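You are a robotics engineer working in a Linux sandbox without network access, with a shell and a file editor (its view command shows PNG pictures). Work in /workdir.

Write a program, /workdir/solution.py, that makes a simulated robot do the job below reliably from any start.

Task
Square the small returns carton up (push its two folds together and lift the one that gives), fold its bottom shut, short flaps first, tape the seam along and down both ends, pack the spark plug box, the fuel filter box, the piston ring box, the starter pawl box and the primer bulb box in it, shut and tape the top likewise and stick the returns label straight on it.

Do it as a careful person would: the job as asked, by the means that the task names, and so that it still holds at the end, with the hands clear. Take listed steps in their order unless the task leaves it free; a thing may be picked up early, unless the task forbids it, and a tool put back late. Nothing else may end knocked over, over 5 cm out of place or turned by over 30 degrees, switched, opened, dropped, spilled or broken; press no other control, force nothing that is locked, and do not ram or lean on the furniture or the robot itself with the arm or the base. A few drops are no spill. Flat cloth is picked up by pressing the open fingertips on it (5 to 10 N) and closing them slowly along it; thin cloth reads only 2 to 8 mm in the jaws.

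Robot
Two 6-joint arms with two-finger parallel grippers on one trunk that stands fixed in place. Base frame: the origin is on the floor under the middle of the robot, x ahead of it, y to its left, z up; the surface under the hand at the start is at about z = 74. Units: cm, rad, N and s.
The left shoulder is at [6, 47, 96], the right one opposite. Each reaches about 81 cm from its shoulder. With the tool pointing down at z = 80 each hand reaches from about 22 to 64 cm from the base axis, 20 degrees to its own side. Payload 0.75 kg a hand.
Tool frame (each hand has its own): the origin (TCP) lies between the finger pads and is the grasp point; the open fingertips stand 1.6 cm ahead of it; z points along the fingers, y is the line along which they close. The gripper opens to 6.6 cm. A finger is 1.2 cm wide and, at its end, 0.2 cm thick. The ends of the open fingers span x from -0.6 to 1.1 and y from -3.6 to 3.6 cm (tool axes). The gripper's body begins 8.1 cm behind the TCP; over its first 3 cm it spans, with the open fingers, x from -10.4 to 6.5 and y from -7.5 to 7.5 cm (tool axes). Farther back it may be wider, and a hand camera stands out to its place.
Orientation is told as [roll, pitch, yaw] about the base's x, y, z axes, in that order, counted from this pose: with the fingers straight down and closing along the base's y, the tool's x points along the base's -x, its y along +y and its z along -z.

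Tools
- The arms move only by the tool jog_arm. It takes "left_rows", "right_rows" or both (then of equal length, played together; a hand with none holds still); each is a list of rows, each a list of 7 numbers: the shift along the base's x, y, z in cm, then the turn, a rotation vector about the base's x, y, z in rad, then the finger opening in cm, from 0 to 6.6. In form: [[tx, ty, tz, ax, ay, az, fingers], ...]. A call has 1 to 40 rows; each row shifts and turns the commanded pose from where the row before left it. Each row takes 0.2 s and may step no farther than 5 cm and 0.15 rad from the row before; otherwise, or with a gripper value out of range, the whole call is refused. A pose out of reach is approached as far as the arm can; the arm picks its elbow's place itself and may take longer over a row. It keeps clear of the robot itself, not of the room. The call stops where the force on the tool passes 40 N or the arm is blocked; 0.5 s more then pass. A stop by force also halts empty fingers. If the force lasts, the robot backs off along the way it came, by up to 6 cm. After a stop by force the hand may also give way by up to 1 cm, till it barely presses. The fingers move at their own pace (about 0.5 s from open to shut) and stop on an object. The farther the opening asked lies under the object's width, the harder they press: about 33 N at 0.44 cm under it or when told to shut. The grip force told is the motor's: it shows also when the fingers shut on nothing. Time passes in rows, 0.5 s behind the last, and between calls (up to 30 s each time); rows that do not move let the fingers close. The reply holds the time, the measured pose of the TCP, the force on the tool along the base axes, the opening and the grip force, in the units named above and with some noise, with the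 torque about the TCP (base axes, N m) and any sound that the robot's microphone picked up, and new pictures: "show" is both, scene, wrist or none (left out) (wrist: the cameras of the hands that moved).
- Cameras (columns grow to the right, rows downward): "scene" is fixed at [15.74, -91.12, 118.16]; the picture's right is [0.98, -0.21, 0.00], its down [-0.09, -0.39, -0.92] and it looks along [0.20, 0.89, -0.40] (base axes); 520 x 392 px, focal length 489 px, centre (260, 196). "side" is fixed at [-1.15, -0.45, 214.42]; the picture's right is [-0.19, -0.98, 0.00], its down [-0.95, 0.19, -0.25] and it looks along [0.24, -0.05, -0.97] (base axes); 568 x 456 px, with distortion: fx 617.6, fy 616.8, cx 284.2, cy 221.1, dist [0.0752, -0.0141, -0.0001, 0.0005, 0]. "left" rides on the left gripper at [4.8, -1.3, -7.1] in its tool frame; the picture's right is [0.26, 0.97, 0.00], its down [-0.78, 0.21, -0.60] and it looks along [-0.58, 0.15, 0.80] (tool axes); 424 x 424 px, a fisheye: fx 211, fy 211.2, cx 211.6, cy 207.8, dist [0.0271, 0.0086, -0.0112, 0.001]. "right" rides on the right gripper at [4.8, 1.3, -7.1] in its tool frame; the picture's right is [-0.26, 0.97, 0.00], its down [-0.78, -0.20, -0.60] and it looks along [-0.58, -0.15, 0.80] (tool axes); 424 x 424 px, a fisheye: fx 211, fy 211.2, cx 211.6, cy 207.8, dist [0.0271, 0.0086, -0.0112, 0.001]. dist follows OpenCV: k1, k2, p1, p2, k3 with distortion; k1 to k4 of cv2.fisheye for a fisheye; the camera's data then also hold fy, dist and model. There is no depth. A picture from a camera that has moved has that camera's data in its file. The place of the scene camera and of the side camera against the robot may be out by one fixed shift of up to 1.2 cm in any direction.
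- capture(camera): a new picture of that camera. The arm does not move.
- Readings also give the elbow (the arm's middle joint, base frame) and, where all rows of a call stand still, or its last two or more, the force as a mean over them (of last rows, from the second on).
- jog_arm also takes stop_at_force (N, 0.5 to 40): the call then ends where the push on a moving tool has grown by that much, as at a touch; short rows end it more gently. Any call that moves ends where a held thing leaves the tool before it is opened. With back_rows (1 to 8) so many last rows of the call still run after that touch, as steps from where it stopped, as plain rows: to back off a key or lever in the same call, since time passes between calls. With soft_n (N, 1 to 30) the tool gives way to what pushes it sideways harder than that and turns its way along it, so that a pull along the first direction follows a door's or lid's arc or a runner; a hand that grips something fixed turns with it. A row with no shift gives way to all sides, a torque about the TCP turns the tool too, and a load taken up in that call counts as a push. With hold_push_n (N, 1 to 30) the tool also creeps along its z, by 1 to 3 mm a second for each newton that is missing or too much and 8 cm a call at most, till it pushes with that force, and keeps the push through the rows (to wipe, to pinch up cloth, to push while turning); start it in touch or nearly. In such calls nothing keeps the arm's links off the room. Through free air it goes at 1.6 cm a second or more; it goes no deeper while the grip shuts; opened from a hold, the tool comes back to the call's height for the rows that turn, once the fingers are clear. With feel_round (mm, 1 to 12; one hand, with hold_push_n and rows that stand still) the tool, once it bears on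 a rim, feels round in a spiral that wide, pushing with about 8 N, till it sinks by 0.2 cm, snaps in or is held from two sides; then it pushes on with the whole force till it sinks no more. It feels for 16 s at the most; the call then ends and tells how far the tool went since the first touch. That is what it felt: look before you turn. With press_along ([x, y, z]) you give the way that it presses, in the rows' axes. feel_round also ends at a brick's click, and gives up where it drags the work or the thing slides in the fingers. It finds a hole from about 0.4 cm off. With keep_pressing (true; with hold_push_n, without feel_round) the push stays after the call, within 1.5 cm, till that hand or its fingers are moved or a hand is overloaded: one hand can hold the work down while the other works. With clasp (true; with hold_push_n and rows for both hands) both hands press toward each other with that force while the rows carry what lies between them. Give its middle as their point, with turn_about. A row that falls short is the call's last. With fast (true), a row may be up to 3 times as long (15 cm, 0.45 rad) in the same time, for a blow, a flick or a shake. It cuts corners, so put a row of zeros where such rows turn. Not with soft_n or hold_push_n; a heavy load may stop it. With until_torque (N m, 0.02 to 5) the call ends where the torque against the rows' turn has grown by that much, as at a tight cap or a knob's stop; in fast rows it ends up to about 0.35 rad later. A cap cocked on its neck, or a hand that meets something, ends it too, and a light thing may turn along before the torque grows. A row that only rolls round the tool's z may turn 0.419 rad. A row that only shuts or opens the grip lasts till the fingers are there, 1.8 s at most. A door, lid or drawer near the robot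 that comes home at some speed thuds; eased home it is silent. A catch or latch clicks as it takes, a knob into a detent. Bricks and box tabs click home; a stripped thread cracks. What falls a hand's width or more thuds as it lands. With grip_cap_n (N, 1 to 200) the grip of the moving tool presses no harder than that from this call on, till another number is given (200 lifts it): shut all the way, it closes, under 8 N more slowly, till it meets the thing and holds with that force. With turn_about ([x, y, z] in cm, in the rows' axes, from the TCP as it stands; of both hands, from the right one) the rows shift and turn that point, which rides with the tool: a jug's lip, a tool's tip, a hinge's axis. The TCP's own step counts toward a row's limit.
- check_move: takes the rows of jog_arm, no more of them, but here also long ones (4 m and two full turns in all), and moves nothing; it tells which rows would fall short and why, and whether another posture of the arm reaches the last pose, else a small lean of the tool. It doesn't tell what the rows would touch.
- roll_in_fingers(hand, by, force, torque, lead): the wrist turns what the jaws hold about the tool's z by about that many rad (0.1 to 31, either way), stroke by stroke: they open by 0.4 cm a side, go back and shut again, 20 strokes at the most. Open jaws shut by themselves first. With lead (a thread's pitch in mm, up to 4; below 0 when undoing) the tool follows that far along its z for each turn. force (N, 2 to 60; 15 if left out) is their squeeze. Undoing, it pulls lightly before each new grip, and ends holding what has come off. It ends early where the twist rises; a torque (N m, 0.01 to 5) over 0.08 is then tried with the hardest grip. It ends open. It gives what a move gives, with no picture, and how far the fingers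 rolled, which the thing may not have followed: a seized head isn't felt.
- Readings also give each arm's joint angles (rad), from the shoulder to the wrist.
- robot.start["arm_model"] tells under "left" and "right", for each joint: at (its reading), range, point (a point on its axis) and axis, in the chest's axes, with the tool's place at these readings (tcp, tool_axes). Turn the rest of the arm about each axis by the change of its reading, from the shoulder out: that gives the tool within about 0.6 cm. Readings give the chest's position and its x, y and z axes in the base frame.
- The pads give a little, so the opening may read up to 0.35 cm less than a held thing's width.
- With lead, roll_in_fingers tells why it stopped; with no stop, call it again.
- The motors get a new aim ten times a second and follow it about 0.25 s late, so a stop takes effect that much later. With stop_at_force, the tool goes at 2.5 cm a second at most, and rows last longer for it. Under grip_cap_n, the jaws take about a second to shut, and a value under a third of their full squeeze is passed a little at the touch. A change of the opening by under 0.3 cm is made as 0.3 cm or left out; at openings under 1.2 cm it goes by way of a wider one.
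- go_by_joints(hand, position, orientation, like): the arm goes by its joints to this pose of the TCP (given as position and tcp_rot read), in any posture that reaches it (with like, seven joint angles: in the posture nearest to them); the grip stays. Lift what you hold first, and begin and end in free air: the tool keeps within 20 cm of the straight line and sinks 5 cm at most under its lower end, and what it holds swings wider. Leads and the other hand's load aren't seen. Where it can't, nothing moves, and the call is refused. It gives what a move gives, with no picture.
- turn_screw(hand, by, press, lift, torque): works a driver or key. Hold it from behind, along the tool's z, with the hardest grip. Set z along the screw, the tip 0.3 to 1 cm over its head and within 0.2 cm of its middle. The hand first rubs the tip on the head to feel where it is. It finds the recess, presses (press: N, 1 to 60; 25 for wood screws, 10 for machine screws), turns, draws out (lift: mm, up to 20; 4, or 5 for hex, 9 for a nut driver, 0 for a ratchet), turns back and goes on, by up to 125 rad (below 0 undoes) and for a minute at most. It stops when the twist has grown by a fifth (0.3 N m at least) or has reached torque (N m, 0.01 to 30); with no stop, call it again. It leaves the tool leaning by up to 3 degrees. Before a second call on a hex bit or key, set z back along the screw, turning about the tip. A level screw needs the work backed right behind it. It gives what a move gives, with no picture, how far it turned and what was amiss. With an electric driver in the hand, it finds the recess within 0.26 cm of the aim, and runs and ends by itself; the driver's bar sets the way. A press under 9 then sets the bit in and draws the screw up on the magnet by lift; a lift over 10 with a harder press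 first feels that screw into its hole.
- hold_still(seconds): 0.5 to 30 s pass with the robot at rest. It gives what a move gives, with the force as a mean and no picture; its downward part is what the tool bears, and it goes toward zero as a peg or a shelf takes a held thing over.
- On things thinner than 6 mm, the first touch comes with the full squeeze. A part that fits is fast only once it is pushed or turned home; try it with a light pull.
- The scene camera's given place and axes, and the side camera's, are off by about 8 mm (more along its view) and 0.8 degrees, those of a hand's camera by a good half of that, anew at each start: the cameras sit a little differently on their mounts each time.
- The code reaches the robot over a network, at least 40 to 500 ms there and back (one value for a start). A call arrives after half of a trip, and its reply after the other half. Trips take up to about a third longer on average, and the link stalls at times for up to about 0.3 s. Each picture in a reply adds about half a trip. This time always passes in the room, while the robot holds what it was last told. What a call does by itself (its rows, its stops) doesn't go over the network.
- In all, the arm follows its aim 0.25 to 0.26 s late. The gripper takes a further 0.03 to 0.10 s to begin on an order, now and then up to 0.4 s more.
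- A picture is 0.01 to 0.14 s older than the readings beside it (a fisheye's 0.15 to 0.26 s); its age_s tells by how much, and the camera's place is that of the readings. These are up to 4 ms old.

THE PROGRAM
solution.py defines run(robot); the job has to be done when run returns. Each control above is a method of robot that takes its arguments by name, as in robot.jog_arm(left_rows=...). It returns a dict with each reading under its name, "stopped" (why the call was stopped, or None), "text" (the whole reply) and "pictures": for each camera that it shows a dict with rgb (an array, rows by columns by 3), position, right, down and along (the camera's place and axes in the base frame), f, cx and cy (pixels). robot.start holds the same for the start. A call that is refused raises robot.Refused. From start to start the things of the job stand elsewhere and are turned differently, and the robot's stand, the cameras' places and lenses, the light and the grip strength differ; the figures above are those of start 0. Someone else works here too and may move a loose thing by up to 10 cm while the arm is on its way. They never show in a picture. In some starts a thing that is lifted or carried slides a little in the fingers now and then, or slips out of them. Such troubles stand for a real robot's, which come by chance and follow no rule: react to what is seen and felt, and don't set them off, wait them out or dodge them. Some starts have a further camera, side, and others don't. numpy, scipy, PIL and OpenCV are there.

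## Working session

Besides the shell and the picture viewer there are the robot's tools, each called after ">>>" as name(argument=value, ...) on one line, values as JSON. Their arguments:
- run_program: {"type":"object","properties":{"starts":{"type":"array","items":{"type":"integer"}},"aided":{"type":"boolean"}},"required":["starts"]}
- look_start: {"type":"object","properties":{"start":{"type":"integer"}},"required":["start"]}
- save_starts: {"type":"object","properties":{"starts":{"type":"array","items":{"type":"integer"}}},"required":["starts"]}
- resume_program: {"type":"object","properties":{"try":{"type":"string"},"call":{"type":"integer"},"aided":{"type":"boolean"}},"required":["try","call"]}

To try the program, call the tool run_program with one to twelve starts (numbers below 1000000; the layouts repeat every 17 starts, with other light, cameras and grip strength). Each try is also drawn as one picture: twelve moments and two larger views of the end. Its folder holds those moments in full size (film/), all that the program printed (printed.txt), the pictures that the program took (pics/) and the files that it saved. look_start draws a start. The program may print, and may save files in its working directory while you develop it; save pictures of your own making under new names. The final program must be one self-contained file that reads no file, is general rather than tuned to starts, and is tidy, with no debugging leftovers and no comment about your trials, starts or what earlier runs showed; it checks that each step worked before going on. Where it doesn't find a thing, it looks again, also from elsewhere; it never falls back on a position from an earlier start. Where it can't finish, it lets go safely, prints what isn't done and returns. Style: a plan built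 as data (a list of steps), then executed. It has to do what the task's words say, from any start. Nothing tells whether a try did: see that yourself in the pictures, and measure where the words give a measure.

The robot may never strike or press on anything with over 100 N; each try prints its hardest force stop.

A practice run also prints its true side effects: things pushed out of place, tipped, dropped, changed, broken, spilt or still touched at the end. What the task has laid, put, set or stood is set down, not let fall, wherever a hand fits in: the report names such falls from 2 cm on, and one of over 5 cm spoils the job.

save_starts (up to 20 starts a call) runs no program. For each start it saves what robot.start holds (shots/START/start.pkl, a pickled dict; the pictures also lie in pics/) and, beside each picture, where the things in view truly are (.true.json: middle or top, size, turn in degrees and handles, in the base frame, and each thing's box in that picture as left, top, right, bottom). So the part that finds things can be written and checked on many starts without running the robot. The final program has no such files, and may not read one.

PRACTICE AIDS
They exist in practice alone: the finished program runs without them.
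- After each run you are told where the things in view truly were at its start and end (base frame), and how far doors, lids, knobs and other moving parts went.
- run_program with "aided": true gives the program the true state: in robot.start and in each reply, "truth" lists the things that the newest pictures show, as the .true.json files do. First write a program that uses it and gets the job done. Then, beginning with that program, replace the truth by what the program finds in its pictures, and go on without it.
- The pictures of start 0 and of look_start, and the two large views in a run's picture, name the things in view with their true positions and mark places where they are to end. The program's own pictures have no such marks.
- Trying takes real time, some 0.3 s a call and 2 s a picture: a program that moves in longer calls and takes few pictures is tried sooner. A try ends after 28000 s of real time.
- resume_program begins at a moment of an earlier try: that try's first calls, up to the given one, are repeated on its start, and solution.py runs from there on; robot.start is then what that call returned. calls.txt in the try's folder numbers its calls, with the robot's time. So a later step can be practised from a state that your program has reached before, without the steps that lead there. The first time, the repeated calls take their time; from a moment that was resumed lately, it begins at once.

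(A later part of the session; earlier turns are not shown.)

```bash
cd /workdir && cat src/a_geometry.py src/b_arms.py
```

```text
import copy
import math
import re

import cv2
import numpy as np
from scipy.optimize import least_squares, minimize
from scipy.spatial.transform import Rotation

# ---------------------------------------------------------------- geometry

EX, EY, EZ = np.eye(3)
TABLE, MAT = 74.0, 74.2


class Failed(Exception):
    """A step could not be done."""


class Stopped(Failed):
    """The robot broke a move off."""


def vec(*values):
    return np.array(values, float)


def norm(v):
    return float(np.linalg.norm(v))


def unit(v):
    return np.asarray(v, float) / norm(v)


def sind(deg):
    return math.sin(math.radians(deg))


def cosd(deg):
    return math.cos(math.radians(deg))


def wrap(deg, period=360):
    return (deg + period / 2) % period - period / 2


def heading(deg):
    return vec(cosd(deg), sind(deg), 0)


def azimuth(v):
    return math.degrees(math.atan2(v[1], v[0]))


def turned(rotvec):
    return Rotation.from_rotvec(rotvec).as_matrix()


def rot(axis, deg):
    return turned(unit(axis) * math.radians(deg))


def rotvec(R):
    return Rotation.from_matrix(R).as_rotvec()


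def tool(z, x=None, y=None):
    """Tool axes with the fingers along z and its x (camera side) or y (closing line) as near as can be to the one given."""
    z = unit(z)
    y = np.cross(z, x) if y is None else np.asarray(y, float)
    y = unit(y - z * (y @ z))
    return np.column_stack([np.cross(y, z), y, z])


def leaning(toward, deg):
    """The direction that points down and by so many degrees toward a level direction."""
    return -EZ * cosd(deg) + toward * sind(deg)


def between(a, b, t):
    return a[0] + (b[0] - a[0]) * t, turned(rotvec(b[1] @ a[1].T) * t) @ a[1]


class Solid:
    """A box with its middle, its axes (columns) and its size."""

    def __init__(self, middle, axes, size):
        self.p, self.R, self.half = np.asarray(middle, float), np.asarray(axes, float), np.asarray(size, float) / 2

    def distance(self, points):
        d = np.abs((points - self.p) @ self.R) - self.half
        return np.linalg.norm(np.maximum(d, 0), axis=-1) + np.minimum(d.max(-1), 0)

    def hides(self, eye, points, short=0.3):
        """Which of the points lie behind this box as seen from the eye."""
        o, d = (eye - self.p) @ self.R, (points - eye) @ self.R
        d = np.where(np.abs(d) < 1e-9, 1e-9, d)
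        a, b = (-self.half - o) / d, (self.half - o) / d
        enter, leave = np.minimum(a, b).max(-1), np.maximum(a, b).min(-1)
        return (enter < leave) & (leave > 0) & (enter < 1 - short / np.linalg.norm(d, axis=-1))

    def outline(self):
        return self.half[:2] * np.array([(1, 1), (-1, 1), (-1, -1), (1, -1)])

    def corners(self):
        return self.p + np.array([(*corner, z) for corner in self.outline() for z in (-self.half[2], self.half[2])]) @ self.R.T

    def marks(self, eye, spacing):
        """Points on the edges that face the eye (in halves of the size) and each one's direction, in the solid's own axes."""
        e, h, corners = (eye - self.p) @ self.R, self.half[2], self.outline()
        onward = np.roll(corners, -1, 0)
        facing = ((onward - corners)[:, ::-1] * vec(1, -1) * (e[:2] - corners)).sum(1) > 0
        thick, lines = self.half.min() > 0.3, []
        for a, b, side, before in zip(corners, onward, facing, np.roll(facing, 1)):
            lines += [((*a, s * h), (*b, s * h)) for s in (-1, 1) if side != (s * e[2] > h) or side and thick]
            lines += [((*a, -h), (*a, h))] * int(side != before or side and thick and len(corners) == 4)
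        a, b = np.array(lines).transpose(1, 0, 2)
        lengths = np.linalg.norm(b - a, axis=1)
        counts = np.ceil(lengths / spacing - 0.3).astype(int)
        shares = np.concatenate([(np.arange(n) + 0.5) / max(n, 1) for n in counts])
        a, b, lengths = (np.repeat(v, counts, axis=0) for v in (a, b, lengths))
        return (a + (b - a) * shares[:, None]) / self.half, (b - a) / lengths[:, None]


class Drum(Solid):
    """A cylinder along the z of its axes."""

    def outline(self):
        return self.half[0] * np.array([heading(a)[:2] for a in range(0, 360, 15)])

    def distance(self, points):
        q = (points - self.p) @ self.R
        return np.maximum(np.hypot(q[..., 0], q[..., 1]) - self.half[0], np.abs(q[..., 2]) - self.half[2])

    def hides(self, eye, points, short=0.3):
        return Solid(self.p, self.R, self.half * vec(1.6, 1.6, 2)).hides(eye, points, short)


# ---------------------------------------------------------------- arms

HANDS = ('left', 'right')
SIDE = {'left': -1, 'right': 1}
OPEN = 6.6
UPPER, BEND, FORE, WRIST = math.hypot(30, 6), math.atan2(6, 30), 30.0, 20.0
LOW = vec(-3.05, -1.80, 0.06, -3.05, -1.82, -3.05)
HIGH = vec(3.05, 1.21, 3.08, 3.05, 2.18, 3.05)
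FRICTION = np.radians([0.16, 0.48, 0.11, 0.17, 0.25, 0.14])  # how far each joint trails its aim
LOADED = np.radians([0, 0.082, 0.082, 0, 0, 0])  # and how much farther for each N m on it
SAG = np.radians([0, 0.188, 0.094, 0.5, 0.4, 0.9])  # how far each N m bends it
STRAIGHT = 0.13  # rad: a wrist bent by less counts as straight
TIP = vec(0.3, 0, 1.6)  # the point between the fingertips, from the TCP: every pose below is that of this point
DOWN = np.diag([-1.0, 1.0, -1.0])
EMPTY = 0.0, np.zeros(3)
# How far an arm's build is likely to be off: its joints' zeros, its camera's turn and place, its foot's tilt and place, its links' lengths.
FLAWS = np.r_[np.radians([1.2, 0.5, 0.5, 4, 4, 4]), np.radians([0.4] * 3), [0.5] * 3, np.radians([0.3] * 2), 0.5, 0.3, 0.3, 0.15, 0.15]


def about_z(a):
    c, s = math.cos(a), math.sin(a)
    return np.array([[c, -s, 0], [s, c, 0], [0, 0, 1.0]])


def about_y(a):
    c, s = math.cos(a), math.sin(a)
    return np.array([[c, 0, s], [0, 1.0, 0], [-s, 0, c]])


def shoulder(hand):
    return vec(6, -47 * SIDE[hand], 96)


def links(hand, q):
    """Elbow, wrist and tool axes at these joint angles."""
    s = SIDE[hand]
    waist = about_z(s * q[0])
    elbow = shoulder(hand) + UPPER * (waist @ about_y(q[1] + BEND))[:, 2]
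    fore = waist @ about_y(q[1] + q[2])
    return elbow, elbow + FORE * fore[:, 2], fore @ about_z(s * q[3]) @ about_y(q[4]) @ about_z(s * q[5])


def forward(hand, q):
    _, wrist, R = links(hand, q)
    return wrist + R @ (TIP + WRIST * EZ), R


def inverse(hand, p, R, near=None, bent=False):
    """Joint angles for a pose, and the margin to the nearest limit (below zero: out of reach).
    The wrist is bent forward, or back if so asked, or whichever is nearer to the angles given."""
    s = SIDE[hand]
    w = p - R @ (TIP + WRIST * EZ) - shoulder(hand)
    spare = (UPPER + FORE - 0.6 - norm(w)) / 10
    d = min(max(norm(w), 5), UPPER + FORE - 0.3)
    waist = math.atan2(w[1], w[0])
    lean = math.atan2(math.hypot(w[0], w[1]), w[2])
    upper = lean - math.acos((UPPER ** 2 + d * d - FORE ** 2) / (2 * UPPER * d)) - BEND
    fore = lean + math.acos((FORE ** 2 + d * d - UPPER ** 2) / (2 * FORE * d))
    M = (about_z(waist) @ about_y(fore)).T @ R
    pitch = math.acos(np.clip(M[2, 2], -1, 1))
    roll, spin = s * math.atan2(M[1, 2], M[0, 2]), s * math.atan2(M[2, 1], -M[2, 0])
    q = vec(s * waist, upper, fore - upper, roll, pitch, spin)
    flipped = vec(*q[:3], wrap(roll + math.pi, math.tau), -pitch, wrap(spin + math.pi, math.tau))
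    if bent or near is not None and np.abs(flipped - near).sum() < np.abs(q - near).sum():
        q = flipped
    return q, min(spare, (q - LOW).min(), (HIGH - q).min())


def within_reach(hand, p, R):
    """The pose, with the tool leaned away from its shoulder as far as the arm's length asks."""
    for _ in range(20):
        w = p - R @ (TIP + WRIST * EZ) - shoulder(hand)
        if norm(w) < 58.5:
            break
        R = turned(unit(np.cross(R[:, 2], w)) * (norm(w) - 58.45) / 22) @ R
    return p, R


def weight_moments(hand, q, load):
    """What the arm's own weight and its load (kg, and where in the hand) do to each joint, in N m."""
    s, top = SIDE[hand], shoulder(hand)
    elbow, wrist, R = links(hand, q)
    level = about_z(s * q[0])[:, 1]
    fore = (wrist - elbow) / FORE
    axes = (s * EZ, level, level, s * fore, rot(fore, s * math.degrees(q[3])) @ level, s * R[:, 2])
    masses = ((0.8, (top + elbow) / 2, 2), (0.85, (elbow + wrist) / 2, 3), (0.9, wrist + R @ vec(-1.5, 0, 9), 6),
              (load[0], wrist + R @ (TIP + WRIST * EZ + load[1]), 6))
    return vec(*(sum(np.cross(at - pivot, -0.098 * mass * EZ) @ axis for mass, at, last in masses if j < last)
                 for j, (pivot, axis) in enumerate(zip((top, top, elbow, elbow, wrist, wrist), axes))))


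def hand_points(opening):
    """Points on the outside of a hand, in tool axes from the point between its fingertips."""
    points = []
    for back in (0, 0.7, 1.5, 2.5, 3.5, 4.5, 5.5, 7.3, 9.2):
        half, thick = min(0.6 + 0.37 * back, 3.2), min(0.2 + 0.39 * back, 2.3)
        points += [(x * half, s * (opening / 2 + y * thick), -back) for x in (-1, 0, 1) for y in (0, 1) for s in (-1, 1)]
    points += [(x * (3.0 - 0.12 * abs(y)) - 0.3, y, z) for x in (-1, 0, 1) for y in np.linspace(-7.7, 7.7, 9) for z in (-9.4, -12.5)]
    points += [(x, y, z) for x, z in ((4, -8.6), (5.4, -8.1), (6.3, -9.3), (5.2, -10.6)) for y in (-2.2, 0, 2.2)]
    points += [(x, y, z) for x, z in ((-5.5, -13), (-7, -12), (-8.6, -11.2), (-10.2, -11.6), (-11.2, -13.8), (-7.5, -16)) for y in (-2.3, 0, 2.3)]
    points += [(x, y, z) for x in (-3, 2.6) for y in (-2.8, 2.8) for z in (-15, -18, -21.6, -24)]
    return np.array(points, float)


def arm_solids(hand, q, opening):
    elbow, wrist, R = links(hand, q)
    parts = (((0, 0, -1.5), (3, opening + 2, 3)), ((0, 0, -6), (6, opening + 4.6, 6.4)), ((-0.3, 0, -10.9), (6, 15.4, 3.3)),
             ((4.6, 0, -9.4), (3.6, 4.6, 2.8)), ((-8, 0, -13.6), (6.4, 4.6, 4.8)), ((-0.3, 0, -18.5), (6, 6, 12)))
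    solids = [Solid(wrist + R @ (TIP + WRIST * EZ + middle), R, size) for middle, size in parts]
    level = about_z(SIDE[hand] * q[0])[:, 1]
    return solids + [Solid((a + b) / 2, tool(b - a, y=level), (7, 7, norm(b - a) + 4)) for a, b in ((shoulder(hand), elbow), (elbow, wrist))]


def clearance(hand, qs, outline, solids):
    """For each set of joint angles, the least distance from the hand's outline and the forearm to the solids."""
    points = []
    for q in qs:
        elbow, wrist, R = links(hand, q)
        points.append(np.vstack([wrist + (outline + TIP + WRIST * EZ) @ R.T, np.linspace(elbow, wrist, 6)]))
    radius = np.r_[np.zeros(len(outline)), np.full(6, 3.5)]
    return np.min([(solid.distance(np.array(points)) - radius).min(1) for solid in solids], axis=0)


class Arm:
    """One arm: its flaws, what it was last told, and where it truly is."""

    def __init__(self, hand, reply):
        self.hand = hand
        self.calibrate(np.zeros(len(FLAWS)))
        self.bias = np.zeros(6)
        self.lead = np.zeros(6)
        self.load = EMPTY
        self.cargo = np.zeros((0, 3))
        self.adrift = False
        self.grip = OPEN
        self.read(reply)
        self.rest()
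        self.sent = forward(hand, self.joints - SAG * weight_moments(hand, self.joints, EMPTY))

    def read(self, reply):
        hand = self.hand
        R = Rotation.from_euler('xyz', reply[hand + '_tcp_rot']).as_matrix() @ DOWN
        self.told = np.array(reply[hand + '_position'], float) + R @ TIP, R
        self.joints = np.delete(np.array(reply[hand + '_joint angles'], float), 2)
        self.force = np.array(reply[hand + '_contact_force'], float)
        self.opening = reply[hand + '_opening']

    def calibrate(self, flaws):
        self.offset, self.mount, tilt, self.foot, self.longer = np.split(flaws, (6, 12, 14, 17))
        self.tilt = turned((*tilt, 0))

    def pose_at(self, q):
        """The hand's true pose at these true joint angles."""
        top, (elbow, wrist, R) = shoulder(self.hand), links(self.hand, q)
        reach = (elbow - top) * (1 + self.longer[0] / UPPER) + (wrist - elbow) * (1 + self.longer[1] / FORE) + R @ (TIP + WRIST * EZ)
        return top + self.foot + self.tilt @ reach, self.tilt @ R

    def joints_for(self, p, R, near=None, bent=False):
        q = inverse(self.hand, p, R, near, bent)[0]
        return inverse(self.hand, p + forward(self.hand, q)[0] - self.pose_at(q)[0], self.tilt.T @ R, near, bent)

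    @property
    def pose(self):
        (p, R), (a, A), (b, B) = self.told, forward(self.hand, self.joints), self.pose_at(self.joints + self.offset)
        return p + b - a, B @ A.T @ R

    @property
    def error(self):
        return self.pose[0] - self.aim[0]

    def rest(self):
        """Take the arm's aim to be where it is, as the robot does after a stop."""
        self.sent, self.aim, self.q = self.told, self.pose, self.joints + self.offset
        self.driven = self.q - self.bias

    def learn(self):
        """In free air, what is left between the aim and the hand is allowed for from now on."""
        self.bias = self.bias + np.clip(self.joints + self.offset - self.q, -0.03, 0.03)

    def command(self, q):
        """The joint angles to ask for in order to get these true ones, with friction and sag allowed for."""
        self.aim, self.q = self.pose_at(q), q
        driven, moments = q - self.bias, weight_moments(self.hand, q, self.load)
        band = 0.92 * (FRICTION + LOADED * np.abs(moments))
        self.lead, self.driven = np.clip(self.lead + 12 * (driven - self.driven), -band, band), driven
        return np.clip(driven - self.offset + self.lead - SAG * moments, LOW, HIGH)

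    def row_to(self, q, grip):
        """The row that takes the hand to these true joint angles, and whether it gets there."""
        self.grip = grip
        p, R = forward(self.hand, self.command(q))
        tcp = self.sent[0] - self.sent[1] @ TIP
        shift, turn = p - R @ TIP - tcp, rotvec(R @ self.sent[1].T)
        share = min(1, 4.9 / (norm(shift) + 1e-9), 0.148 / (norm(turn) + 1e-9))
        R = turned(turn * share) @ self.sent[1]
        self.sent = tcp + shift * share + R @ TIP, R
        return [round(float(v), 5) for v in (*shift * share, *turn * share, grip)], share == 1


class Hands:
    """Moves both arms along true poses."""

    def __init__(self, robot, obstacles):
        self.robot, self.obstacles = robot, obstacles
        self.arms = {hand: Arm(hand, robot.start) for hand in HANDS}
        self.sounds = []

    def __getitem__(self, hand):
        return self.arms[hand]

    def call(self, name, **arguments):
        try:
            reply = getattr(self.robot, name)(**arguments)
        except self.robot.Refused as refusal:
            raise Failed(str(refusal))
        if 'left_tcp_rot' in reply:
            for arm in self.arms.values():
                arm.read(reply)
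        self.sounds += [word for line in re.findall('heard: (.*)', reply['text']) for word in re.findall('[a-z]+', line)]
        return reply

    def heard(self, sound):
        """How often this sound has been heard since it was last asked for."""
        heard, self.sounds = self.sounds.count(sound), [other for other in self.sounds if other != sound]
        return heard

    def play(self, tracks, wait=0):
        """Runs tracks: for each hand a list of joint angles, each with an opening."""
        rows, before = [], {hand: self[hand].q for hand in tracks}
        for k in range(max(map(len, tracks.values()))):
            goal = {hand: track[min(k, len(track) - 1)] for hand, track in tracks.items()}
            n = max(self.rows_between(hand, before[hand], q, 4.4, 0.13) for hand, (q, _) in goal.items())
            rows += [{hand: (before[hand] + (q - before[hand]) * (i + 1) / n, grip) for hand, (q, grip) in goal.items()} for i in range(n)]
            before = {hand: q for hand, (q, _) in goal.items()}
        rows += rows[-1:] * wait
        while rows:
            straight = lambda row: [hand for hand, (q, _) in row.items() if abs(q[4] - self[hand].offset[4]) < STRAIGHT]
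            # With a straight wrist a pose does not tell its joints apart, so that stretch is done by the joints.
            beyond = next((k for k, row in enumerate(rows) if not straight(row)), len(rows) - 1)
            if straight(rows[0]) and all([self.by_joints(hand, q) for hand, (q, _) in rows[beyond].items()]):
                rows = rows[beyond:]
            part = {hand + '_rows': [] for hand in tracks}
            for _ in range(40):
                steps = {hand: self[hand].row_to(*rows[0][hand]) for hand in tracks}
                for hand, (row, _) in steps.items():
                    part[hand + '_rows'].append(row)
                if all(there for _, there in steps.values()):
                    rows.pop(0)
                if not rows or straight(rows[0]):
                    break
            reply = self.call('jog_arm', show='none', **part)
            astray = [hand for hand in tracks if np.abs(self[hand].joints + self[hand].offset - self[hand].q).max() > 0.5]
            if reply['stopped'] or astray or 'out of reach' in reply['text']:
                for hand, arm in self.arms.items():
                    if not self.by_joints(hand, arm.joints + arm.offset if hand in tracks else arm.q):
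                        arm.rest()
                        arm.adrift = True
                raise Stopped(reply['stopped'] or 'the arm fell short')

    def by_joints(self, hand, q):
        """The robot's own move by its joints, which also settles what the arm was last told. Tells whether the robot took it."""
        arm = copy.copy(self[hand])
        joints = arm.command(q)
        p, R = forward(hand, joints)
        try:
            self.call('go_by_joints', hand=hand, position=(p - R @ TIP).tolist(), like=np.insert(joints, 2, 0).tolist(),
                      orientation=Rotation.from_matrix(R @ DOWN).as_euler('xyz').tolist())
        except Failed:
            return False
        self[hand].command(q)
        self[hand].sent, self[hand].adrift = (p, R), False
        return True

    @staticmethod
    def rows_between(hand, a, b, step, turn):
        poses = [forward(hand, a + (b - a) * t) for t in np.linspace(0, 1, 5)]
        longest = max(max(norm(u[0] - v[0]) / step, norm(rotvec(u[1] @ v[1].T)) / turn) for u, v in zip(poses, poses[1:]))
        return max(1, math.ceil(max(4 * longest, np.abs(b - a).max() / 0.25) - 1e-6))

    def move(self, step=3.0, turn=0.11, wait=0, **paths):
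        """Straight lines through the waypoints (position, axes, opening) of each hand; what is left out stays."""
        paths = {hand: path if isinstance(path, list) else [path] for hand, path in paths.items()}
        at = {hand: (*self[hand].aim, self[hand].grip) for hand in paths}
        q = {hand: self[hand].q for hand in paths}
        tracks = {hand: [] for hand in paths}
        for k in range(max(map(len, paths.values()))):
            to = {}
            for hand, path in paths.items():
                point = (*path[min(k, len(path) - 1)], None, None, None)
                to[hand] = tuple(old if new is None else new for old, new in zip(at[hand], point))
            n = max(1, *(math.ceil(max(norm(to[h][0] - at[h][0]) / step, norm(rotvec(to[h][1] @ at[h][1].T)) / turn) - 1e-6) for h in paths))
            for hand in paths:
                for i in range(n):
                    q[hand] = self.solve(hand, between(at[hand], to[hand], (i + 1) / n), q[hand])
                    tracks[hand].append((q[hand], to[hand][2]))
            at = to
        self.play(tracks, wait)

    def follow(self, poses, **options):
        """Both hands through a list of waypoints, each of which names the hands."""
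        self.move(**{hand: [pose[hand] for pose in poses] for hand in poses[0]}, **options)

    def shift(self, step=3.0, **shifts):
        self.move(step=step, **{hand: (self[hand].aim[0] + shift,) for hand, shift in shifts.items()})

    def solve(self, hand, pose, near):
        q, margin = self[hand].joints_for(*pose, near)
        if margin < -0.15 or np.abs(q - near).max() > 2.0:
            raise Failed('the %s hand cannot get there' % hand)
        return q

    def room(self, route, grips, solids):
        """By how much a route of joint angles keeps more than its due distance from the solids and from the other arm."""
        samples = {hand: [self[hand].q] for hand in HANDS}
        for a, b in zip(route, route[1:]):
            n = max(self.rows_between(hand, a[hand], b[hand], 3, 0.2) for hand in a)
            for hand in HANDS:
                samples[hand] += list(np.linspace(a[hand], b[hand], n + 1)[1:]) if hand in a else [self[hand].q] * n
        spare = 9
        for hand, other in (HANDS, HANDS[::-1]):
            if hand in grips:
                qs, outline = samples[hand], np.vstack([hand_points(grips[hand])[::2], self[hand].cargo])
                gaps = np.minimum(clearance(hand, qs, outline, solids), [
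                    clearance(hand, [q], outline, arm_solids(other, o, grips.get(other, self[other].grip)))[0] for q, o in zip(qs, samples[other])])
                steps = np.arange(len(qs))
                due = np.minimum(3, np.minimum(gaps[0] + 0.3 * steps, gaps[-1] + 0.3 * steps[::-1]))
                strain = max(weight_moments(hand, q, self[hand].load)[1] for q in qs[1:-1] or qs)
                spare = min(spare, (gaps - due).min(), 12.5 - strain)
        return spare

    def swing(self, bent=False, **goals):
        """A move through free air, evenly in all joints, by a detour where something is in the way."""
        grips = {hand: goal[2] if len(goal) > 2 else self[hand].grip for hand, goal in goals.items()}
        start, end = {hand: self[hand].q for hand in goals}, {hand: self[hand].joints_for(*goal[:2], bent=bent)[0] for hand, goal in goals.items()}
        solids, rng = self.obstacles(), np.random.default_rng(0)

        def raised(qs, up):
            poses = {hand: forward(hand, q) for hand, q in qs.items()}
            return {hand: np.clip(inverse(hand, *within_reach(hand, p + up * EZ, R), qs[hand])[0], LOW + 0.1, HIGH - 0.1) for hand, (p, R) in poses.items()}

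        def routes():
            yield start, end
            for up in (5, 10, 16):
                yield start, raised(start, up), raised(end, up), end
            for k in range(60):
                a, b = raised(start, rng.uniform(0, 12)), raised(end, rng.uniform(0, 12))
                via = {hand: (a[hand] + b[hand]) / 2 + rng.normal(vec(-0.5, -0.5, -0.3, 0, 0, 0)) * (0.15 + k / 150) for hand in goals}
                yield start, a, {hand: np.clip(q, LOW + 0.1, HIGH - 0.1) for hand, q in via.items()}, b, end

        best = -99, None
        for route in routes():
            best = max(best, (self.room(route, grips, solids), route), key=lambda pair: pair[0])
            if best[0] > -0.5:
                break
        if best[0] < -2.5:
            raise Failed('there is no way for the %s hand' % ' and '.join(goals))
        self.play({hand: [(qs[hand], grips[hand]) for qs in best[1][1:]] for hand in goals}, 1)
        for hand in goals:
            if self[hand].adrift:
                self.by_joints(hand, self[hand].q)
            self[hand].learn()

    def settle(self, tolerance=0.15, **goals):
        """A move that ends in free air, with what the soft joints leave over taken out."""
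        hands = [hand for hand in HANDS if hand in goals]
        self.move(wait=1, **goals)
        for _ in range(3):
            hands = [hand for hand in hands if norm(self[hand].error) > tolerance]
            if not hands:
                break
            for hand in hands:
                self[hand].learn()
            self.move(wait=1, **{hand: () for hand in hands})
```

```bash
cd /workdir && cat src/c_carton.py src/d1_camera.py src/d2_fit.py
```

```text
# ---------------------------------------------------------------- the carton

LONG, SHORT, BOARD = 22.0, 15.0, 0.35  # inside measures and the board's thickness
HINGE = {'long': 5.03, 'short': 4.68}  # from the middle to the flaps' hinges
FLAP = 7.55
RIM = HINGE['long'] + BOARD / 2
WALLS = ('front', 'right', 'back', 'left')


class Carton:
    """The carton's middle, its axes (x along the front wall to its left, y from the front wall inward, z from bottom to top),
    the angle between the front and right walls (0 flat, 90 square) and each flap's angle (0 in line with its wall, 90 shut)."""

    def __init__(self, p, R, angle=90.0):
        self.p, self.R, self.angle = p, R, angle
        self.flaps = {(wall, end): 0.0 for wall in WALLS for end in (-1, 1)}

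    def wall(self, name):
        """The middle of a wall's inner face, its outward normal, its level direction and its width."""
        long, short = self.R[:, 0], self.R @ vec(-cosd(self.angle), sind(self.angle), 0)
        along, across, width, depth = (long, short, LONG, SHORT) if name in ('front', 'back') else (short, long, SHORT, LONG)
        across = across * (1 if name in ('back', 'left') else -1)
        out = np.cross(self.R[:, 2], along)
        return self.p + across * depth / 2, out * np.sign(out @ across), along, width

    def flap(self, name, end, angle=None):
        """The middle of a flap's hinge, the way from it to the free edge, and the flap's outward normal."""
        middle, out, _, width = self.wall(name)
        angle = self.flaps[name, end] if angle is None else angle
        up = end * self.R[:, 2]
        hinge = middle + out * BOARD / 2 + up * HINGE['long' if width == LONG else 'short']
        return hinge, up * cosd(angle) - out * sind(angle), out * cosd(angle) + up * sind(angle)

    @property
    def seam(self):
        return unit(self.R[:, 0] * vec(1, 1, 0))

    @property
    def across(self):
        """The level direction square to the seam, away from the robot."""
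        return np.cross(self.seam, EZ)

    @property
    def up(self):
        """The end that is uppermost: -1 for the bottom, 1 for the top."""
        return 1 if self.R[2, 2] > 0 else -1

    @property
    def top(self):
        return self.p + RIM * EZ

    def facing(self, seam):
        """The same carton, which looks alike from both sides, with its walls named so that its seam runs about this way."""
        if self.seam @ heading(seam) > 0:
            return self
        other = Carton(self.p, self.R * vec(-1, -1, 1), self.angle)
        other.flaps = {(WALLS[WALLS.index(wall) - 2], end): angle for (wall, end), angle in self.flaps.items()}
        return other

    def long_wall(self, hand):
        """The long wall on this hand's side."""
        return 'front' if (hand == 'left') == (self.up > 0) else 'back'

    def panels(self):
        solids = {}
        for name in WALLS:
            middle, out, along, width = self.wall(name)
            height = 2 * HINGE['long' if width == LONG else 'short']
            solids[name] = Solid(middle + out * BOARD / 2, np.column_stack([along, self.R[:, 2], out]), (width, height, BOARD))
            for end in (-1, 1):
                hinge, way, normal = self.flap(name, end)
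                solids[name, end] = Solid(hinge + way * FLAP / 2, np.column_stack([along, way, normal]), (width - 0.5, FLAP, BOARD))
        return solids



# ---------------------------------------------------------------- the other things

# The tape gun's axes: toward its nose, toward the side where the tape runs, and up as it lies on the table.
ROLLER, ROLLER_RADIUS, GUN_HALF = vec(14.2, -5.1, 0), 1.15, 2.9
GUN_GRASP, GUN_MASS = vec(-6.0, -1.7, -1.9), 0.45
BOXES = {'spark plug box': (8.8, 2.6, 2.6), 'fuel filter box': (7.5, 3.8, 3.4), 'piston ring box': (5.2, 5.2, 2.0),
         'starter pawl box': (6.4, 4.2, 2.4), 'primer bulb box': (4.2, 4.0, 3.2)}
LABEL, FEEDER_TOP = (11.4, 7.6), 81.5

# ---------------------------------------------------------------- the hands' cameras

MAT_HALF, MAT_GRID = vec(16, 21), 2.0


def sample(image, pixels):
    """The image's values at these pixels (column, row); zero outside it."""
    flat = np.clip(pixels.reshape(-1, 2), -9, 999).astype(np.float32)
    rows = np.vstack([flat, np.zeros((1024 - len(flat) % 1024, 2), np.float32)]).reshape(-1, 1024, 2)
    values = cv2.remap(image, rows, None, cv2.INTER_LINEAR).reshape(-1, *image.shape[2:])
    return values[:len(flat)].reshape(pixels.shape[:-1] + image.shape[2:])


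def ramp(value, zero, one):
    return np.clip((value - zero) / (one - zero), 0, 1)


def shades(tone):
    """From the logarithms of red, green and blue: how light a colour is, how red against green, and how yellow against blue."""
    r, g, b = np.moveaxis(tone, -1, 0)
    return (r + g + b) / 3, r - g, g - b


class View:
    """A picture of a hand's fisheye camera, and where that camera truly was."""

    def __init__(self, arm, picture):
        self.arm = copy.copy(arm)
        rgb = cv2.GaussianBlur(picture['rgb'].astype(np.float32), (0, 0), 0.6) + 10
        self.tone = np.log(rgb)
        self.slopes = [cv2.Sobel(rgb, -1, *order, scale=1 / 8) for order in ((1, 0), (0, 1))]
        self.focal, self.centre, self.dist = vec(picture['f'], picture['fy']), vec(picture['cx'], picture['cy']), np.array(picture['dist'])
        p, R = arm.told
        axes = Rotation.from_matrix(np.column_stack([picture['right'], picture['down'], picture['along']])).as_matrix()
        self.seat = R.T @ (picture['position'] - p), R.T @ axes
        self.place()
        self.clear = np.zeros(self.tone.shape[:2], np.float32)
        cv2.circle(self.clear, self.centre.astype(int), int(1.08 * self.focal[0]), 1, -1)
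        self.clear[[0, -1]] = self.clear[:, [0, -1]] = 0

    def place(self):
        (p, R), mount = self.arm.pose, self.arm.mount
        self.p, self.R = p + R @ (self.seat[0] + mount[3:]), R @ turned(mount[:3]) @ self.seat[1]

    def stretch(self, angle):
        k, square = self.dist, angle * angle
        return 1 + square * (k[0] + square * (k[1] + square * (k[2] + square * k[3])))

    def project(self, points):
        q = (points - self.p) @ self.R
        aside = np.hypot(q[..., 0], q[..., 1]) + 1e-9
        angle = np.minimum(np.arctan2(aside, q[..., 2]), 1.5)
        return q[..., :2] * (angle * self.stretch(angle) / aside)[..., None] * self.focal + self.centre

    def rays(self, pixels):
        m = (pixels - self.centre) / self.focal
        radius = angle = np.linalg.norm(m, axis=-1, keepdims=True) + 1e-9
        for _ in range(4):
            angle = radius / self.stretch(angle)
        return np.concatenate([m / radius * np.sin(angle), np.cos(angle)], -1) @ self.R.T

    def on_level(self, pixels, z):
        """Where these pixels' rays come down to a height."""
        rays = self.rays(pixels)
        return self.p + rays * ((z - self.p[2]) / np.minimum(rays[..., 2:], -0.02))

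    def normals(self, points, along):
        """For points on lines: their pixels, and the picture's direction square to each line."""
        pixels = self.project(points)
        t = self.project(points + 0.05 * along) - pixels
        return pixels, t[..., ::-1] * vec(-1, 1) / (np.linalg.norm(t, axis=-1, keepdims=True) + 1e-9)

    def blank(self, points):
        """Leaves out of the picture what a convex thing with these points covers."""
        points = points[(points - self.p) @ self.R[:, 2] > 0]
        if len(points):
            hull = cv2.convexHull(self.project(points).astype(np.int32))
            cv2.fillConvexPoly(self.clear, hull, 0)
            cv2.polylines(self.clear, [hull], True, 0, 11)

    def blank_hands(self, other):
        """Leaves out the hand's own fingers and the other arm."""
        (p, R), fingers = self.arm.pose, hand_points(self.arm.opening + 0.01)[:108]
        for side in (-1, 1):
            self.blank(p + fingers[fingers[:, 1] * side > 0] @ R.T)
        for solid in arm_solids(other.hand, other.joints + other.offset, other.opening):
            self.blank(solid.corners())


def is_mat(tone):
    light, red, yellow = shades(tone)
    return ramp(red, -0.1, -0.25) * ramp(yellow, -0.1, 0) * ramp(light, 3.2, 3.6)


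def is_warm(tone):
    light, red, _ = shades(tone)
    return ramp(red, 0, 0.06) * ramp(light, 3.9, 4.2)


def mat_outline(view):
    """Pixels on the edge of the green in a picture, and a step outward from each."""
    green = cv2.GaussianBlur(cv2.morphologyEx(is_mat(view.tone), cv2.MORPH_CLOSE, np.ones((5, 5))), (0, 0), 2)
    pixels = np.vstack([np.zeros((0, 1, 2))] + [c for c in cv2.findContours(np.uint8(green > 0.5), cv2.RETR_LIST, cv2.CHAIN_APPROX_NONE)[0] if len(c) > 60])[::4, 0]
    out = np.column_stack([sample(green, pixels - d) - sample(green, pixels + d) for d in np.eye(2)])
    out /= np.linalg.norm(out, axis=1, keepdims=True) + 1e-9
    keep = (is_warm(sample(view.tone, pixels + 4 * out)) > 0.5) & (sample(view.clear, pixels + 4 * out) > 0.9)
    return pixels[keep], out[keep]


def mat_edges(view, outline, middle):
    """Pairs the outline's pixels with the mat's four edges: points from the mat's middle, their pixels and the picture's normals there."""
    pixels, out = outline
    at = view.on_level(pixels, MAT) - middle
    along = view.on_level(pixels + out[:, ::-1] * vec(-1, 1), MAT) - middle - at
    across = np.abs(along[:, 1::-1]) > 0.95 * np.linalg.norm(along, axis=1, keepdims=True)
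    outward = (view.on_level(pixels + out, MAT) - middle - at)[:, :2] * at[:, :2] > 0
    keep = (across & outward & (np.abs(np.abs(at[:, :2]) - MAT_HALF) < 12) & (np.abs(at[:, 1::-1]) < MAT_HALF[::-1] + 8)).any(1)
    at[:, :2] = np.where(across, np.sign(at[:, :2]) * MAT_HALF, at[:, :2])
    return at[keep], pixels[keep], view.normals(at[keep] + middle, along[keep])[1]


def mat_lines(view, middle, reach):
    """Finds the mat's printed lines and its edges near where they should be, and tells them like mat_edges."""
    points, ways = [], []
    for k, way in enumerate((EX, EY)):
        for a in np.arange(-MAT_HALF[k], MAT_HALF[k] + 0.1, MAT_GRID):
            row = [a * way + b * (EX + EY - way) for b in np.arange(1 - MAT_HALF[1 - k], MAT_HALF[1 - k], MAT_GRID)]
            points, ways = points + row, ways + [way * (1 if a > 0 else -1)] * len(row)
    points, ways, steps = np.array(points), np.array(ways), np.linspace(-reach - 0.3, reach + 0.3, 21)
    along, rim = np.cross(EZ, ways), (np.abs(points[:, :2]) == MAT_HALF).any(1)
    pixels = view.project(middle + points[:, None, None] + steps[:, None, None] * ways[:, None, None] + vec(-0.45, -0.15, 0.15, 0.45)[:, None] * along[:, None, None])
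    tone = sample(view.tone, pixels).mean(2)
    light, green = np.exp(tone[..., :2]).mean(2), is_mat(tone)
    response = np.where(rim[:, None], np.gradient(light, axis=1), light - (light[:, :1] + light[:, -1:]) / 2)
    best = response[:, 1:-1].argmax(1) + 1
    a, b, c = np.take_along_axis(response, best[:, None] + (-1, 0, 1), 1).T
    shift = steps[best] + (steps[1] - steps[0]) * np.clip((a - c) / (2 * (a - 2 * b + c) - 1e-9), -1, 1)
    keep = (b > 4) & (green[:, 0] > 0.8) & np.where(rim, is_warm(tone[:, -1]) > 0.8, (green[:, -1] > 0.8) & (green.min(1) > 0.1))
    keep &= (sample(view.clear, pixels).min((1, 2)) > 0.9) & (np.linalg.norm(pixels[:, 0, 0] - pixels[:, -1, 0], axis=1) > 7 * (reach + 0.3))
    return points[keep], *view.normals(middle + points[keep] + shift[keep, None] * ways[keep], along[keep])


def calibrate(views):
    """From pictures of the mat: each arm's flaws, the mat's middle, and how well they fit in pixels."""
    spread = np.r_[FLAWS, FLAWS, 8, 8]
    outlines = [mat_outline(view) for view in views]
    guess = np.median(np.vstack([view.on_level(pixels, MAT) for view, (pixels, _) in zip(views, outlines)]), axis=0)

    def apply(x):
        flaws = dict(zip(HANDS, (x * spread)[:-2].reshape(2, -1)))
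        for view in views:
            view.arm.calibrate(flaws[view.arm.hand])
            view.place()
        return flaws, guess + vec(*(x * spread)[-2:], 0)

    def misfits(x):
        middle = apply(x)[1]
        return np.concatenate([((view.project(at + middle) - pixels) * normals).sum(1) for view, (at, pixels, normals) in zip(views, pairs)])

    x = np.zeros(len(spread))
    for scale, reach in ((30, 0), (15, 0), (8, 0), (4, 0), (2, 0), (1.5, 0), (1.5, 0.6), (1, 0.5), (0.6, 0.4), (0.6, 0.4)):
        middle = apply(x)[1]
        pairs = [mat_lines(view, middle, reach) if reach else mat_edges(view, outline, middle) for view, outline in zip(views, outlines)]
        J = np.column_stack([misfits(x + 1e-3 * d) for d in np.eye(len(x))])
        r, step = misfits(x), np.zeros(len(x))
        J = (J - r[:, None]) / 1e-3
        for _ in range(8):
            weights = 0.2 / (scale ** 2 + (r + J @ step) ** 2)
            step = -np.linalg.solve(J.T @ (J * weights[:, None]) + np.eye(len(x)), J.T @ (r * weights) + x)
        x = x + step
    r = misfits(x)
    return *apply(x), np.median(np.abs(r)) if len(r) > 500 else 9.0


# ---------------------------------------------------------------- fitting shapes to pictures

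def seen_marks(view, parts, watched):
    """The marks on the watched parts' edges that this picture shows: a function from the parts to their points, and their directions."""
    marks = {k: parts[k].marks(view.p, 5 * norm(parts[k].p - view.p) / view.focal[0]) for k in watched}
    points = lambda parts: np.vstack([parts[k].p + local * parts[k].half @ parts[k].R.T for k, (local, _) in marks.items()])
    owner = np.repeat(np.arange(len(marks)), [len(local) for local, _ in marks.values()])
    at = points(parts)
    seen = sample(view.clear, view.project(at)) > 0.9
    for k, part in parts.items():
        seen &= ~part.hides(view.p, at) | np.array([other == k for other in marks])[owner]
    along = np.vstack([way @ parts[k].R.T for k, (_, way) in marks.items()])
    return lambda parts: points(parts)[seen], along[seen], np.array([parts[k].p for k in marks])[owner[seen]]


def edges_across(view, pixels, normals, reach, colour):
    """For lines across the marks, from outside to inside in half pixels: how clearly an edge of a thing of this colour lies at each place."""
    at = pixels[:, None] + np.arange(-reach, reach + 0.1, 0.5)[:, None] * normals[:, None]
    along = normals[:, None, ::-1] * vec(-1, 1)
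    sx, sy = (sum(sample(slope, at + t * along) for t in (-1.5, 0, 1.5)) / 3 for slope in view.slopes)
    nx, ny = normals.T[..., None, None].astype(np.float32)
    across, aside, tone = sx * nx + sy * ny, sy * nx - sx * ny, sample(view.tone, at)
    steep = np.linalg.norm(across, axis=-1)
    peak = (steep >= np.roll(steep, 1, 1)) & (steep > np.roll(steep, -1, 1))
    contrast = np.maximum(0, steep - 2 * np.linalg.norm(aside, axis=-1)) / np.exp(tone).mean(-1)
    found = peak * contrast / (contrast + 0.04) * (0.3 + 0.7 * np.roll(colour(tone), -5, 1)) * sample(view.clear, at)
    found[:, :2] = found[:, -5:] = 0
    return found


def fit(views, model, x, spread, colour, watched=None, rounds=(1, 0.35, 0.12)):
    """The values near x at which the edges of model(x), a dict of solids, lie best on edges in the pictures.
    Tells them, the share of the marks that find an edge, and how many marks there are."""
    rng, x, spread = np.random.default_rng(0), np.array(x, float), np.array(spread, float)
    for share in rounds:
        parts, nudged = model(x), [model(x + 0.01 * share * spread * d) for d in np.eye(len(x))]
        lines = []
        for view in views:
            points, along, middles = seen_marks(view, parts, watched or list(parts))
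            pixels, normals = view.normals(points(parts), along)
            normals *= np.where(((view.project(middles) - pixels) * normals).sum(1) < 0, -1, 1)[:, None]
            lines.append((view, pixels, normals, np.column_stack([((view.project(points(other)) - pixels) * normals).sum(1) * 100 for other in nudged])))
        J = np.vstack([line[3] for line in lines])
        if len(J) < 8:
            return x, 0.0, len(J)
        travel = np.percentile(np.linalg.norm(J, axis=1), 85)
        reach, width = int(min(2.2 * travel, 34)) + 6, np.clip(travel / 6, 0.9, 2.5)
        found = np.vstack([edges_across(*line[:3], reach, colour) for line in lines if len(line[1])])
        table = np.max([np.roll(found, k, 1) * math.exp(-0.5 * (k / 2 / width) ** 2) for k in range(-int(5 * width), int(5 * width) + 1)], axis=0)
        table[:, [0, -1]] = 0
        support = lambda tries: table[np.arange(len(J)), np.clip(np.rint(2 * (tries @ J.T + reach)).astype(int), 0, 4 * reach)].mean(1)
        tries = rng.normal(size=(12 * 4 ** min(len(x), 4), len(x)))
        for blur in (0.3, 0.2, 0.12, 0.07, 0.04, 0.02):
            best = tries[np.argsort(0.004 * (tries ** 2).sum(1) - support(tries))[:10]]
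            tries = np.vstack([best, np.repeat(best, 5 * len(x), axis=0) + blur * rng.normal(size=(50 * len(x), len(x)))])
        x = x + best[0] * share * spread
    return x, float(support(best[:1])[0]), len(J)


def search(views, colour, shape, height, low, high, turns, count=3, skip=()):
    """The likeliest places and turns, between two corners of the table, of a patch of this colour whose shape is that of these solids."""
    cell = 0.4
    grid = np.stack(np.meshgrid(np.arange(low[0], high[0], cell), np.arange(low[1], high[1], cell), [height], indexing='ij'), -1)[:, :, 0]
    weights = [sample(view.clear, view.project(grid)) / ((grid - view.p) ** 2).sum(-1) ** 2 for view in views]
    plan = sum(w * colour(sample(view.tone, view.project(grid))) for view, w in zip(views, weights)) / (sum(weights) + 1e-12)
    for solid in skip:
        plan *= solid.distance(grid * vec(1, 1, 0) + solid.p[2] * EZ) > 1
    steps = cell * np.arange(-1, 1.001, 1 / int((max(np.abs(solid.corners()).max() for solid in shape) + 4) / cell))
    steps = steps / (steps[1] - steps[0]) * cell
    stencil = np.stack(np.meshgrid(steps, steps, [0], indexing='ij'), -1)[:, :, 0]
    scores = []
    for turn in turns:
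        away = np.min([solid.distance(stencil @ rot(EZ, turn) + solid.p[2] * EZ) for solid in shape], axis=0)
        inside, round_it = away < 0, (away > 0.6) & (away < 2.5)
        scores.append(cv2.filter2D(plan, -1, inside / inside.sum() - 1.3 * round_it / round_it.sum(), borderType=cv2.BORDER_CONSTANT))
    scores, places = np.array(scores), []
    for _ in range(count):
        k, i, j = np.unravel_index(scores.argmax(), scores.shape)
        places.append((vec(*grid[i, j, :2], turns[k]), scores[k, i, j]))
        scores[:, np.linalg.norm(grid - grid[i, j], axis=-1) < 4] = -1
    return places


def is_white(tone):
    light, red, yellow = shades(tone)
    return ramp(red + yellow, 0.24, 0.14) * ramp(red + yellow, -0.2, -0.1) * ramp(light, 4.6, 5.0)


def is_card(tone):
    _, red, yellow = shades(tone)
    return ramp(yellow, 0.2, 0.28) * ramp(red, 0.05, 0.13)


def is_red(tone):
    _, red, yellow = shades(tone)
    return ramp(red - yellow, 0.15, 0.4)


def is_green(tone):
    _, red, yellow = shades(tone)
    return ramp(yellow - red, 0.15, 0.35) * ramp(red, 0.05, -0.05)


def is_blue(tone):
    return ramp(shades(tone)[2], -0.03, -0.15)


def is_yellow(tone):
    _, red, yellow = shades(tone)
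    return ramp(yellow - red, 0.2, 0.4) * ramp(red, 0, 0.08)


COLOURS = {'spark plug box': is_yellow, 'fuel filter box': is_green, 'piston ring box': is_red, 'starter pawl box': is_blue, 'primer bulb box': is_white}


def lying_box(size, x):
    return {'box': Solid(vec(x[0], x[1], TABLE + size[2] / 2), rot(EZ, x[2]), size)}


def find_box(views, name, low, high, skip):
    size, colour = BOXES[name], COLOURS[name]
    either = lambda tone: np.maximum(colour(tone), 0.7 * is_white(tone))
    found = []
    for x, score in search(views, colour, lying_box(size, np.zeros(3)).values(), TABLE + size[2] - 0.3, low, high, range(0, 180, 15), skip=skip):
        if score > 0.1:
            x, support, marks = max((fit(views, lambda x: lying_box(size, x), x + vec(0, 0, turn), (0.6, 0.6, 9), either)
                                     for turn in ((0, -30, 30, 90) if size[0] < 1.3 * size[1] else (0,))), key=lambda result: result[1])
            found.append((support + score / 2, x, support, score, marks))
    return max(found, key=lambda result: result[0], default=None)


def best_fit(views, model, starts, spread, colour, enough, watched=None):
    """Fits from one start after the other, till enough of the marks find an edge."""
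    best = None, -1, 0
    for x in starts:
        best = max(best, fit(views, model, x, spread, colour, watched), key=lambda result: result[1])
        if best[1] > enough:
            break
    return best


def placed(c, x):
    """The carton moved on the table to x: its middle, its turn and, where given, the angle between its walls."""
    moved = copy.copy(c)
    moved.p, moved.R, moved.angle = vec(x[0], x[1], c.p[2]), rot(EZ, x[2]) @ c.R, x[3] if len(x) > 3 else c.angle
    return moved


def folded(c, flap, angle):
    moved = copy.copy(c)
    moved.flaps = {**c.flaps, flap: angle}
    return moved


def find_carton(views, c, flaps):
    """The standing carton near where it is thought to be, with the angles of these flaps, and the share of its edges that are seen."""
    loose = 8 if max(c.flaps.values()) < 45 else 2
    steady = [key for key in c.panels() if key not in flaps]
    starts = [vec(*c.p[:2], 0, c.angle) + d for d in [0] + [s * d for d in np.diag([0, 0, 16, 2 * loose])[2:] for s in (-1, 1)]]
    x = best_fit(views, lambda x: placed(c, x).panels(), starts, (1.2, 1.2, 7, loose), is_card, 0.38, steady)[0]
    c = placed(c, x)
    for flap in flaps:
        tries = [fit(views, lambda x: folded(c, flap, x[0]).panels(), [c.flaps[flap] + d], [5], is_card, [flap], (1, 0.3)) for d in (0, -12, 12, -24)]
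        angle = max(tries, key=lambda result: (result[1] - 0.15) * result[2] - 0.1 * abs(result[0][0] - c.flaps[flap]))[0][0]
        c = folded(c, flap, angle)
    x, support, _ = fit(views, lambda x: placed(c, x).panels(), vec(*c.p[:2], 0, c.angle), (1.2, 1.2, 7, loose), is_card, rounds=(0.15,))
    return placed(c, x), support
```

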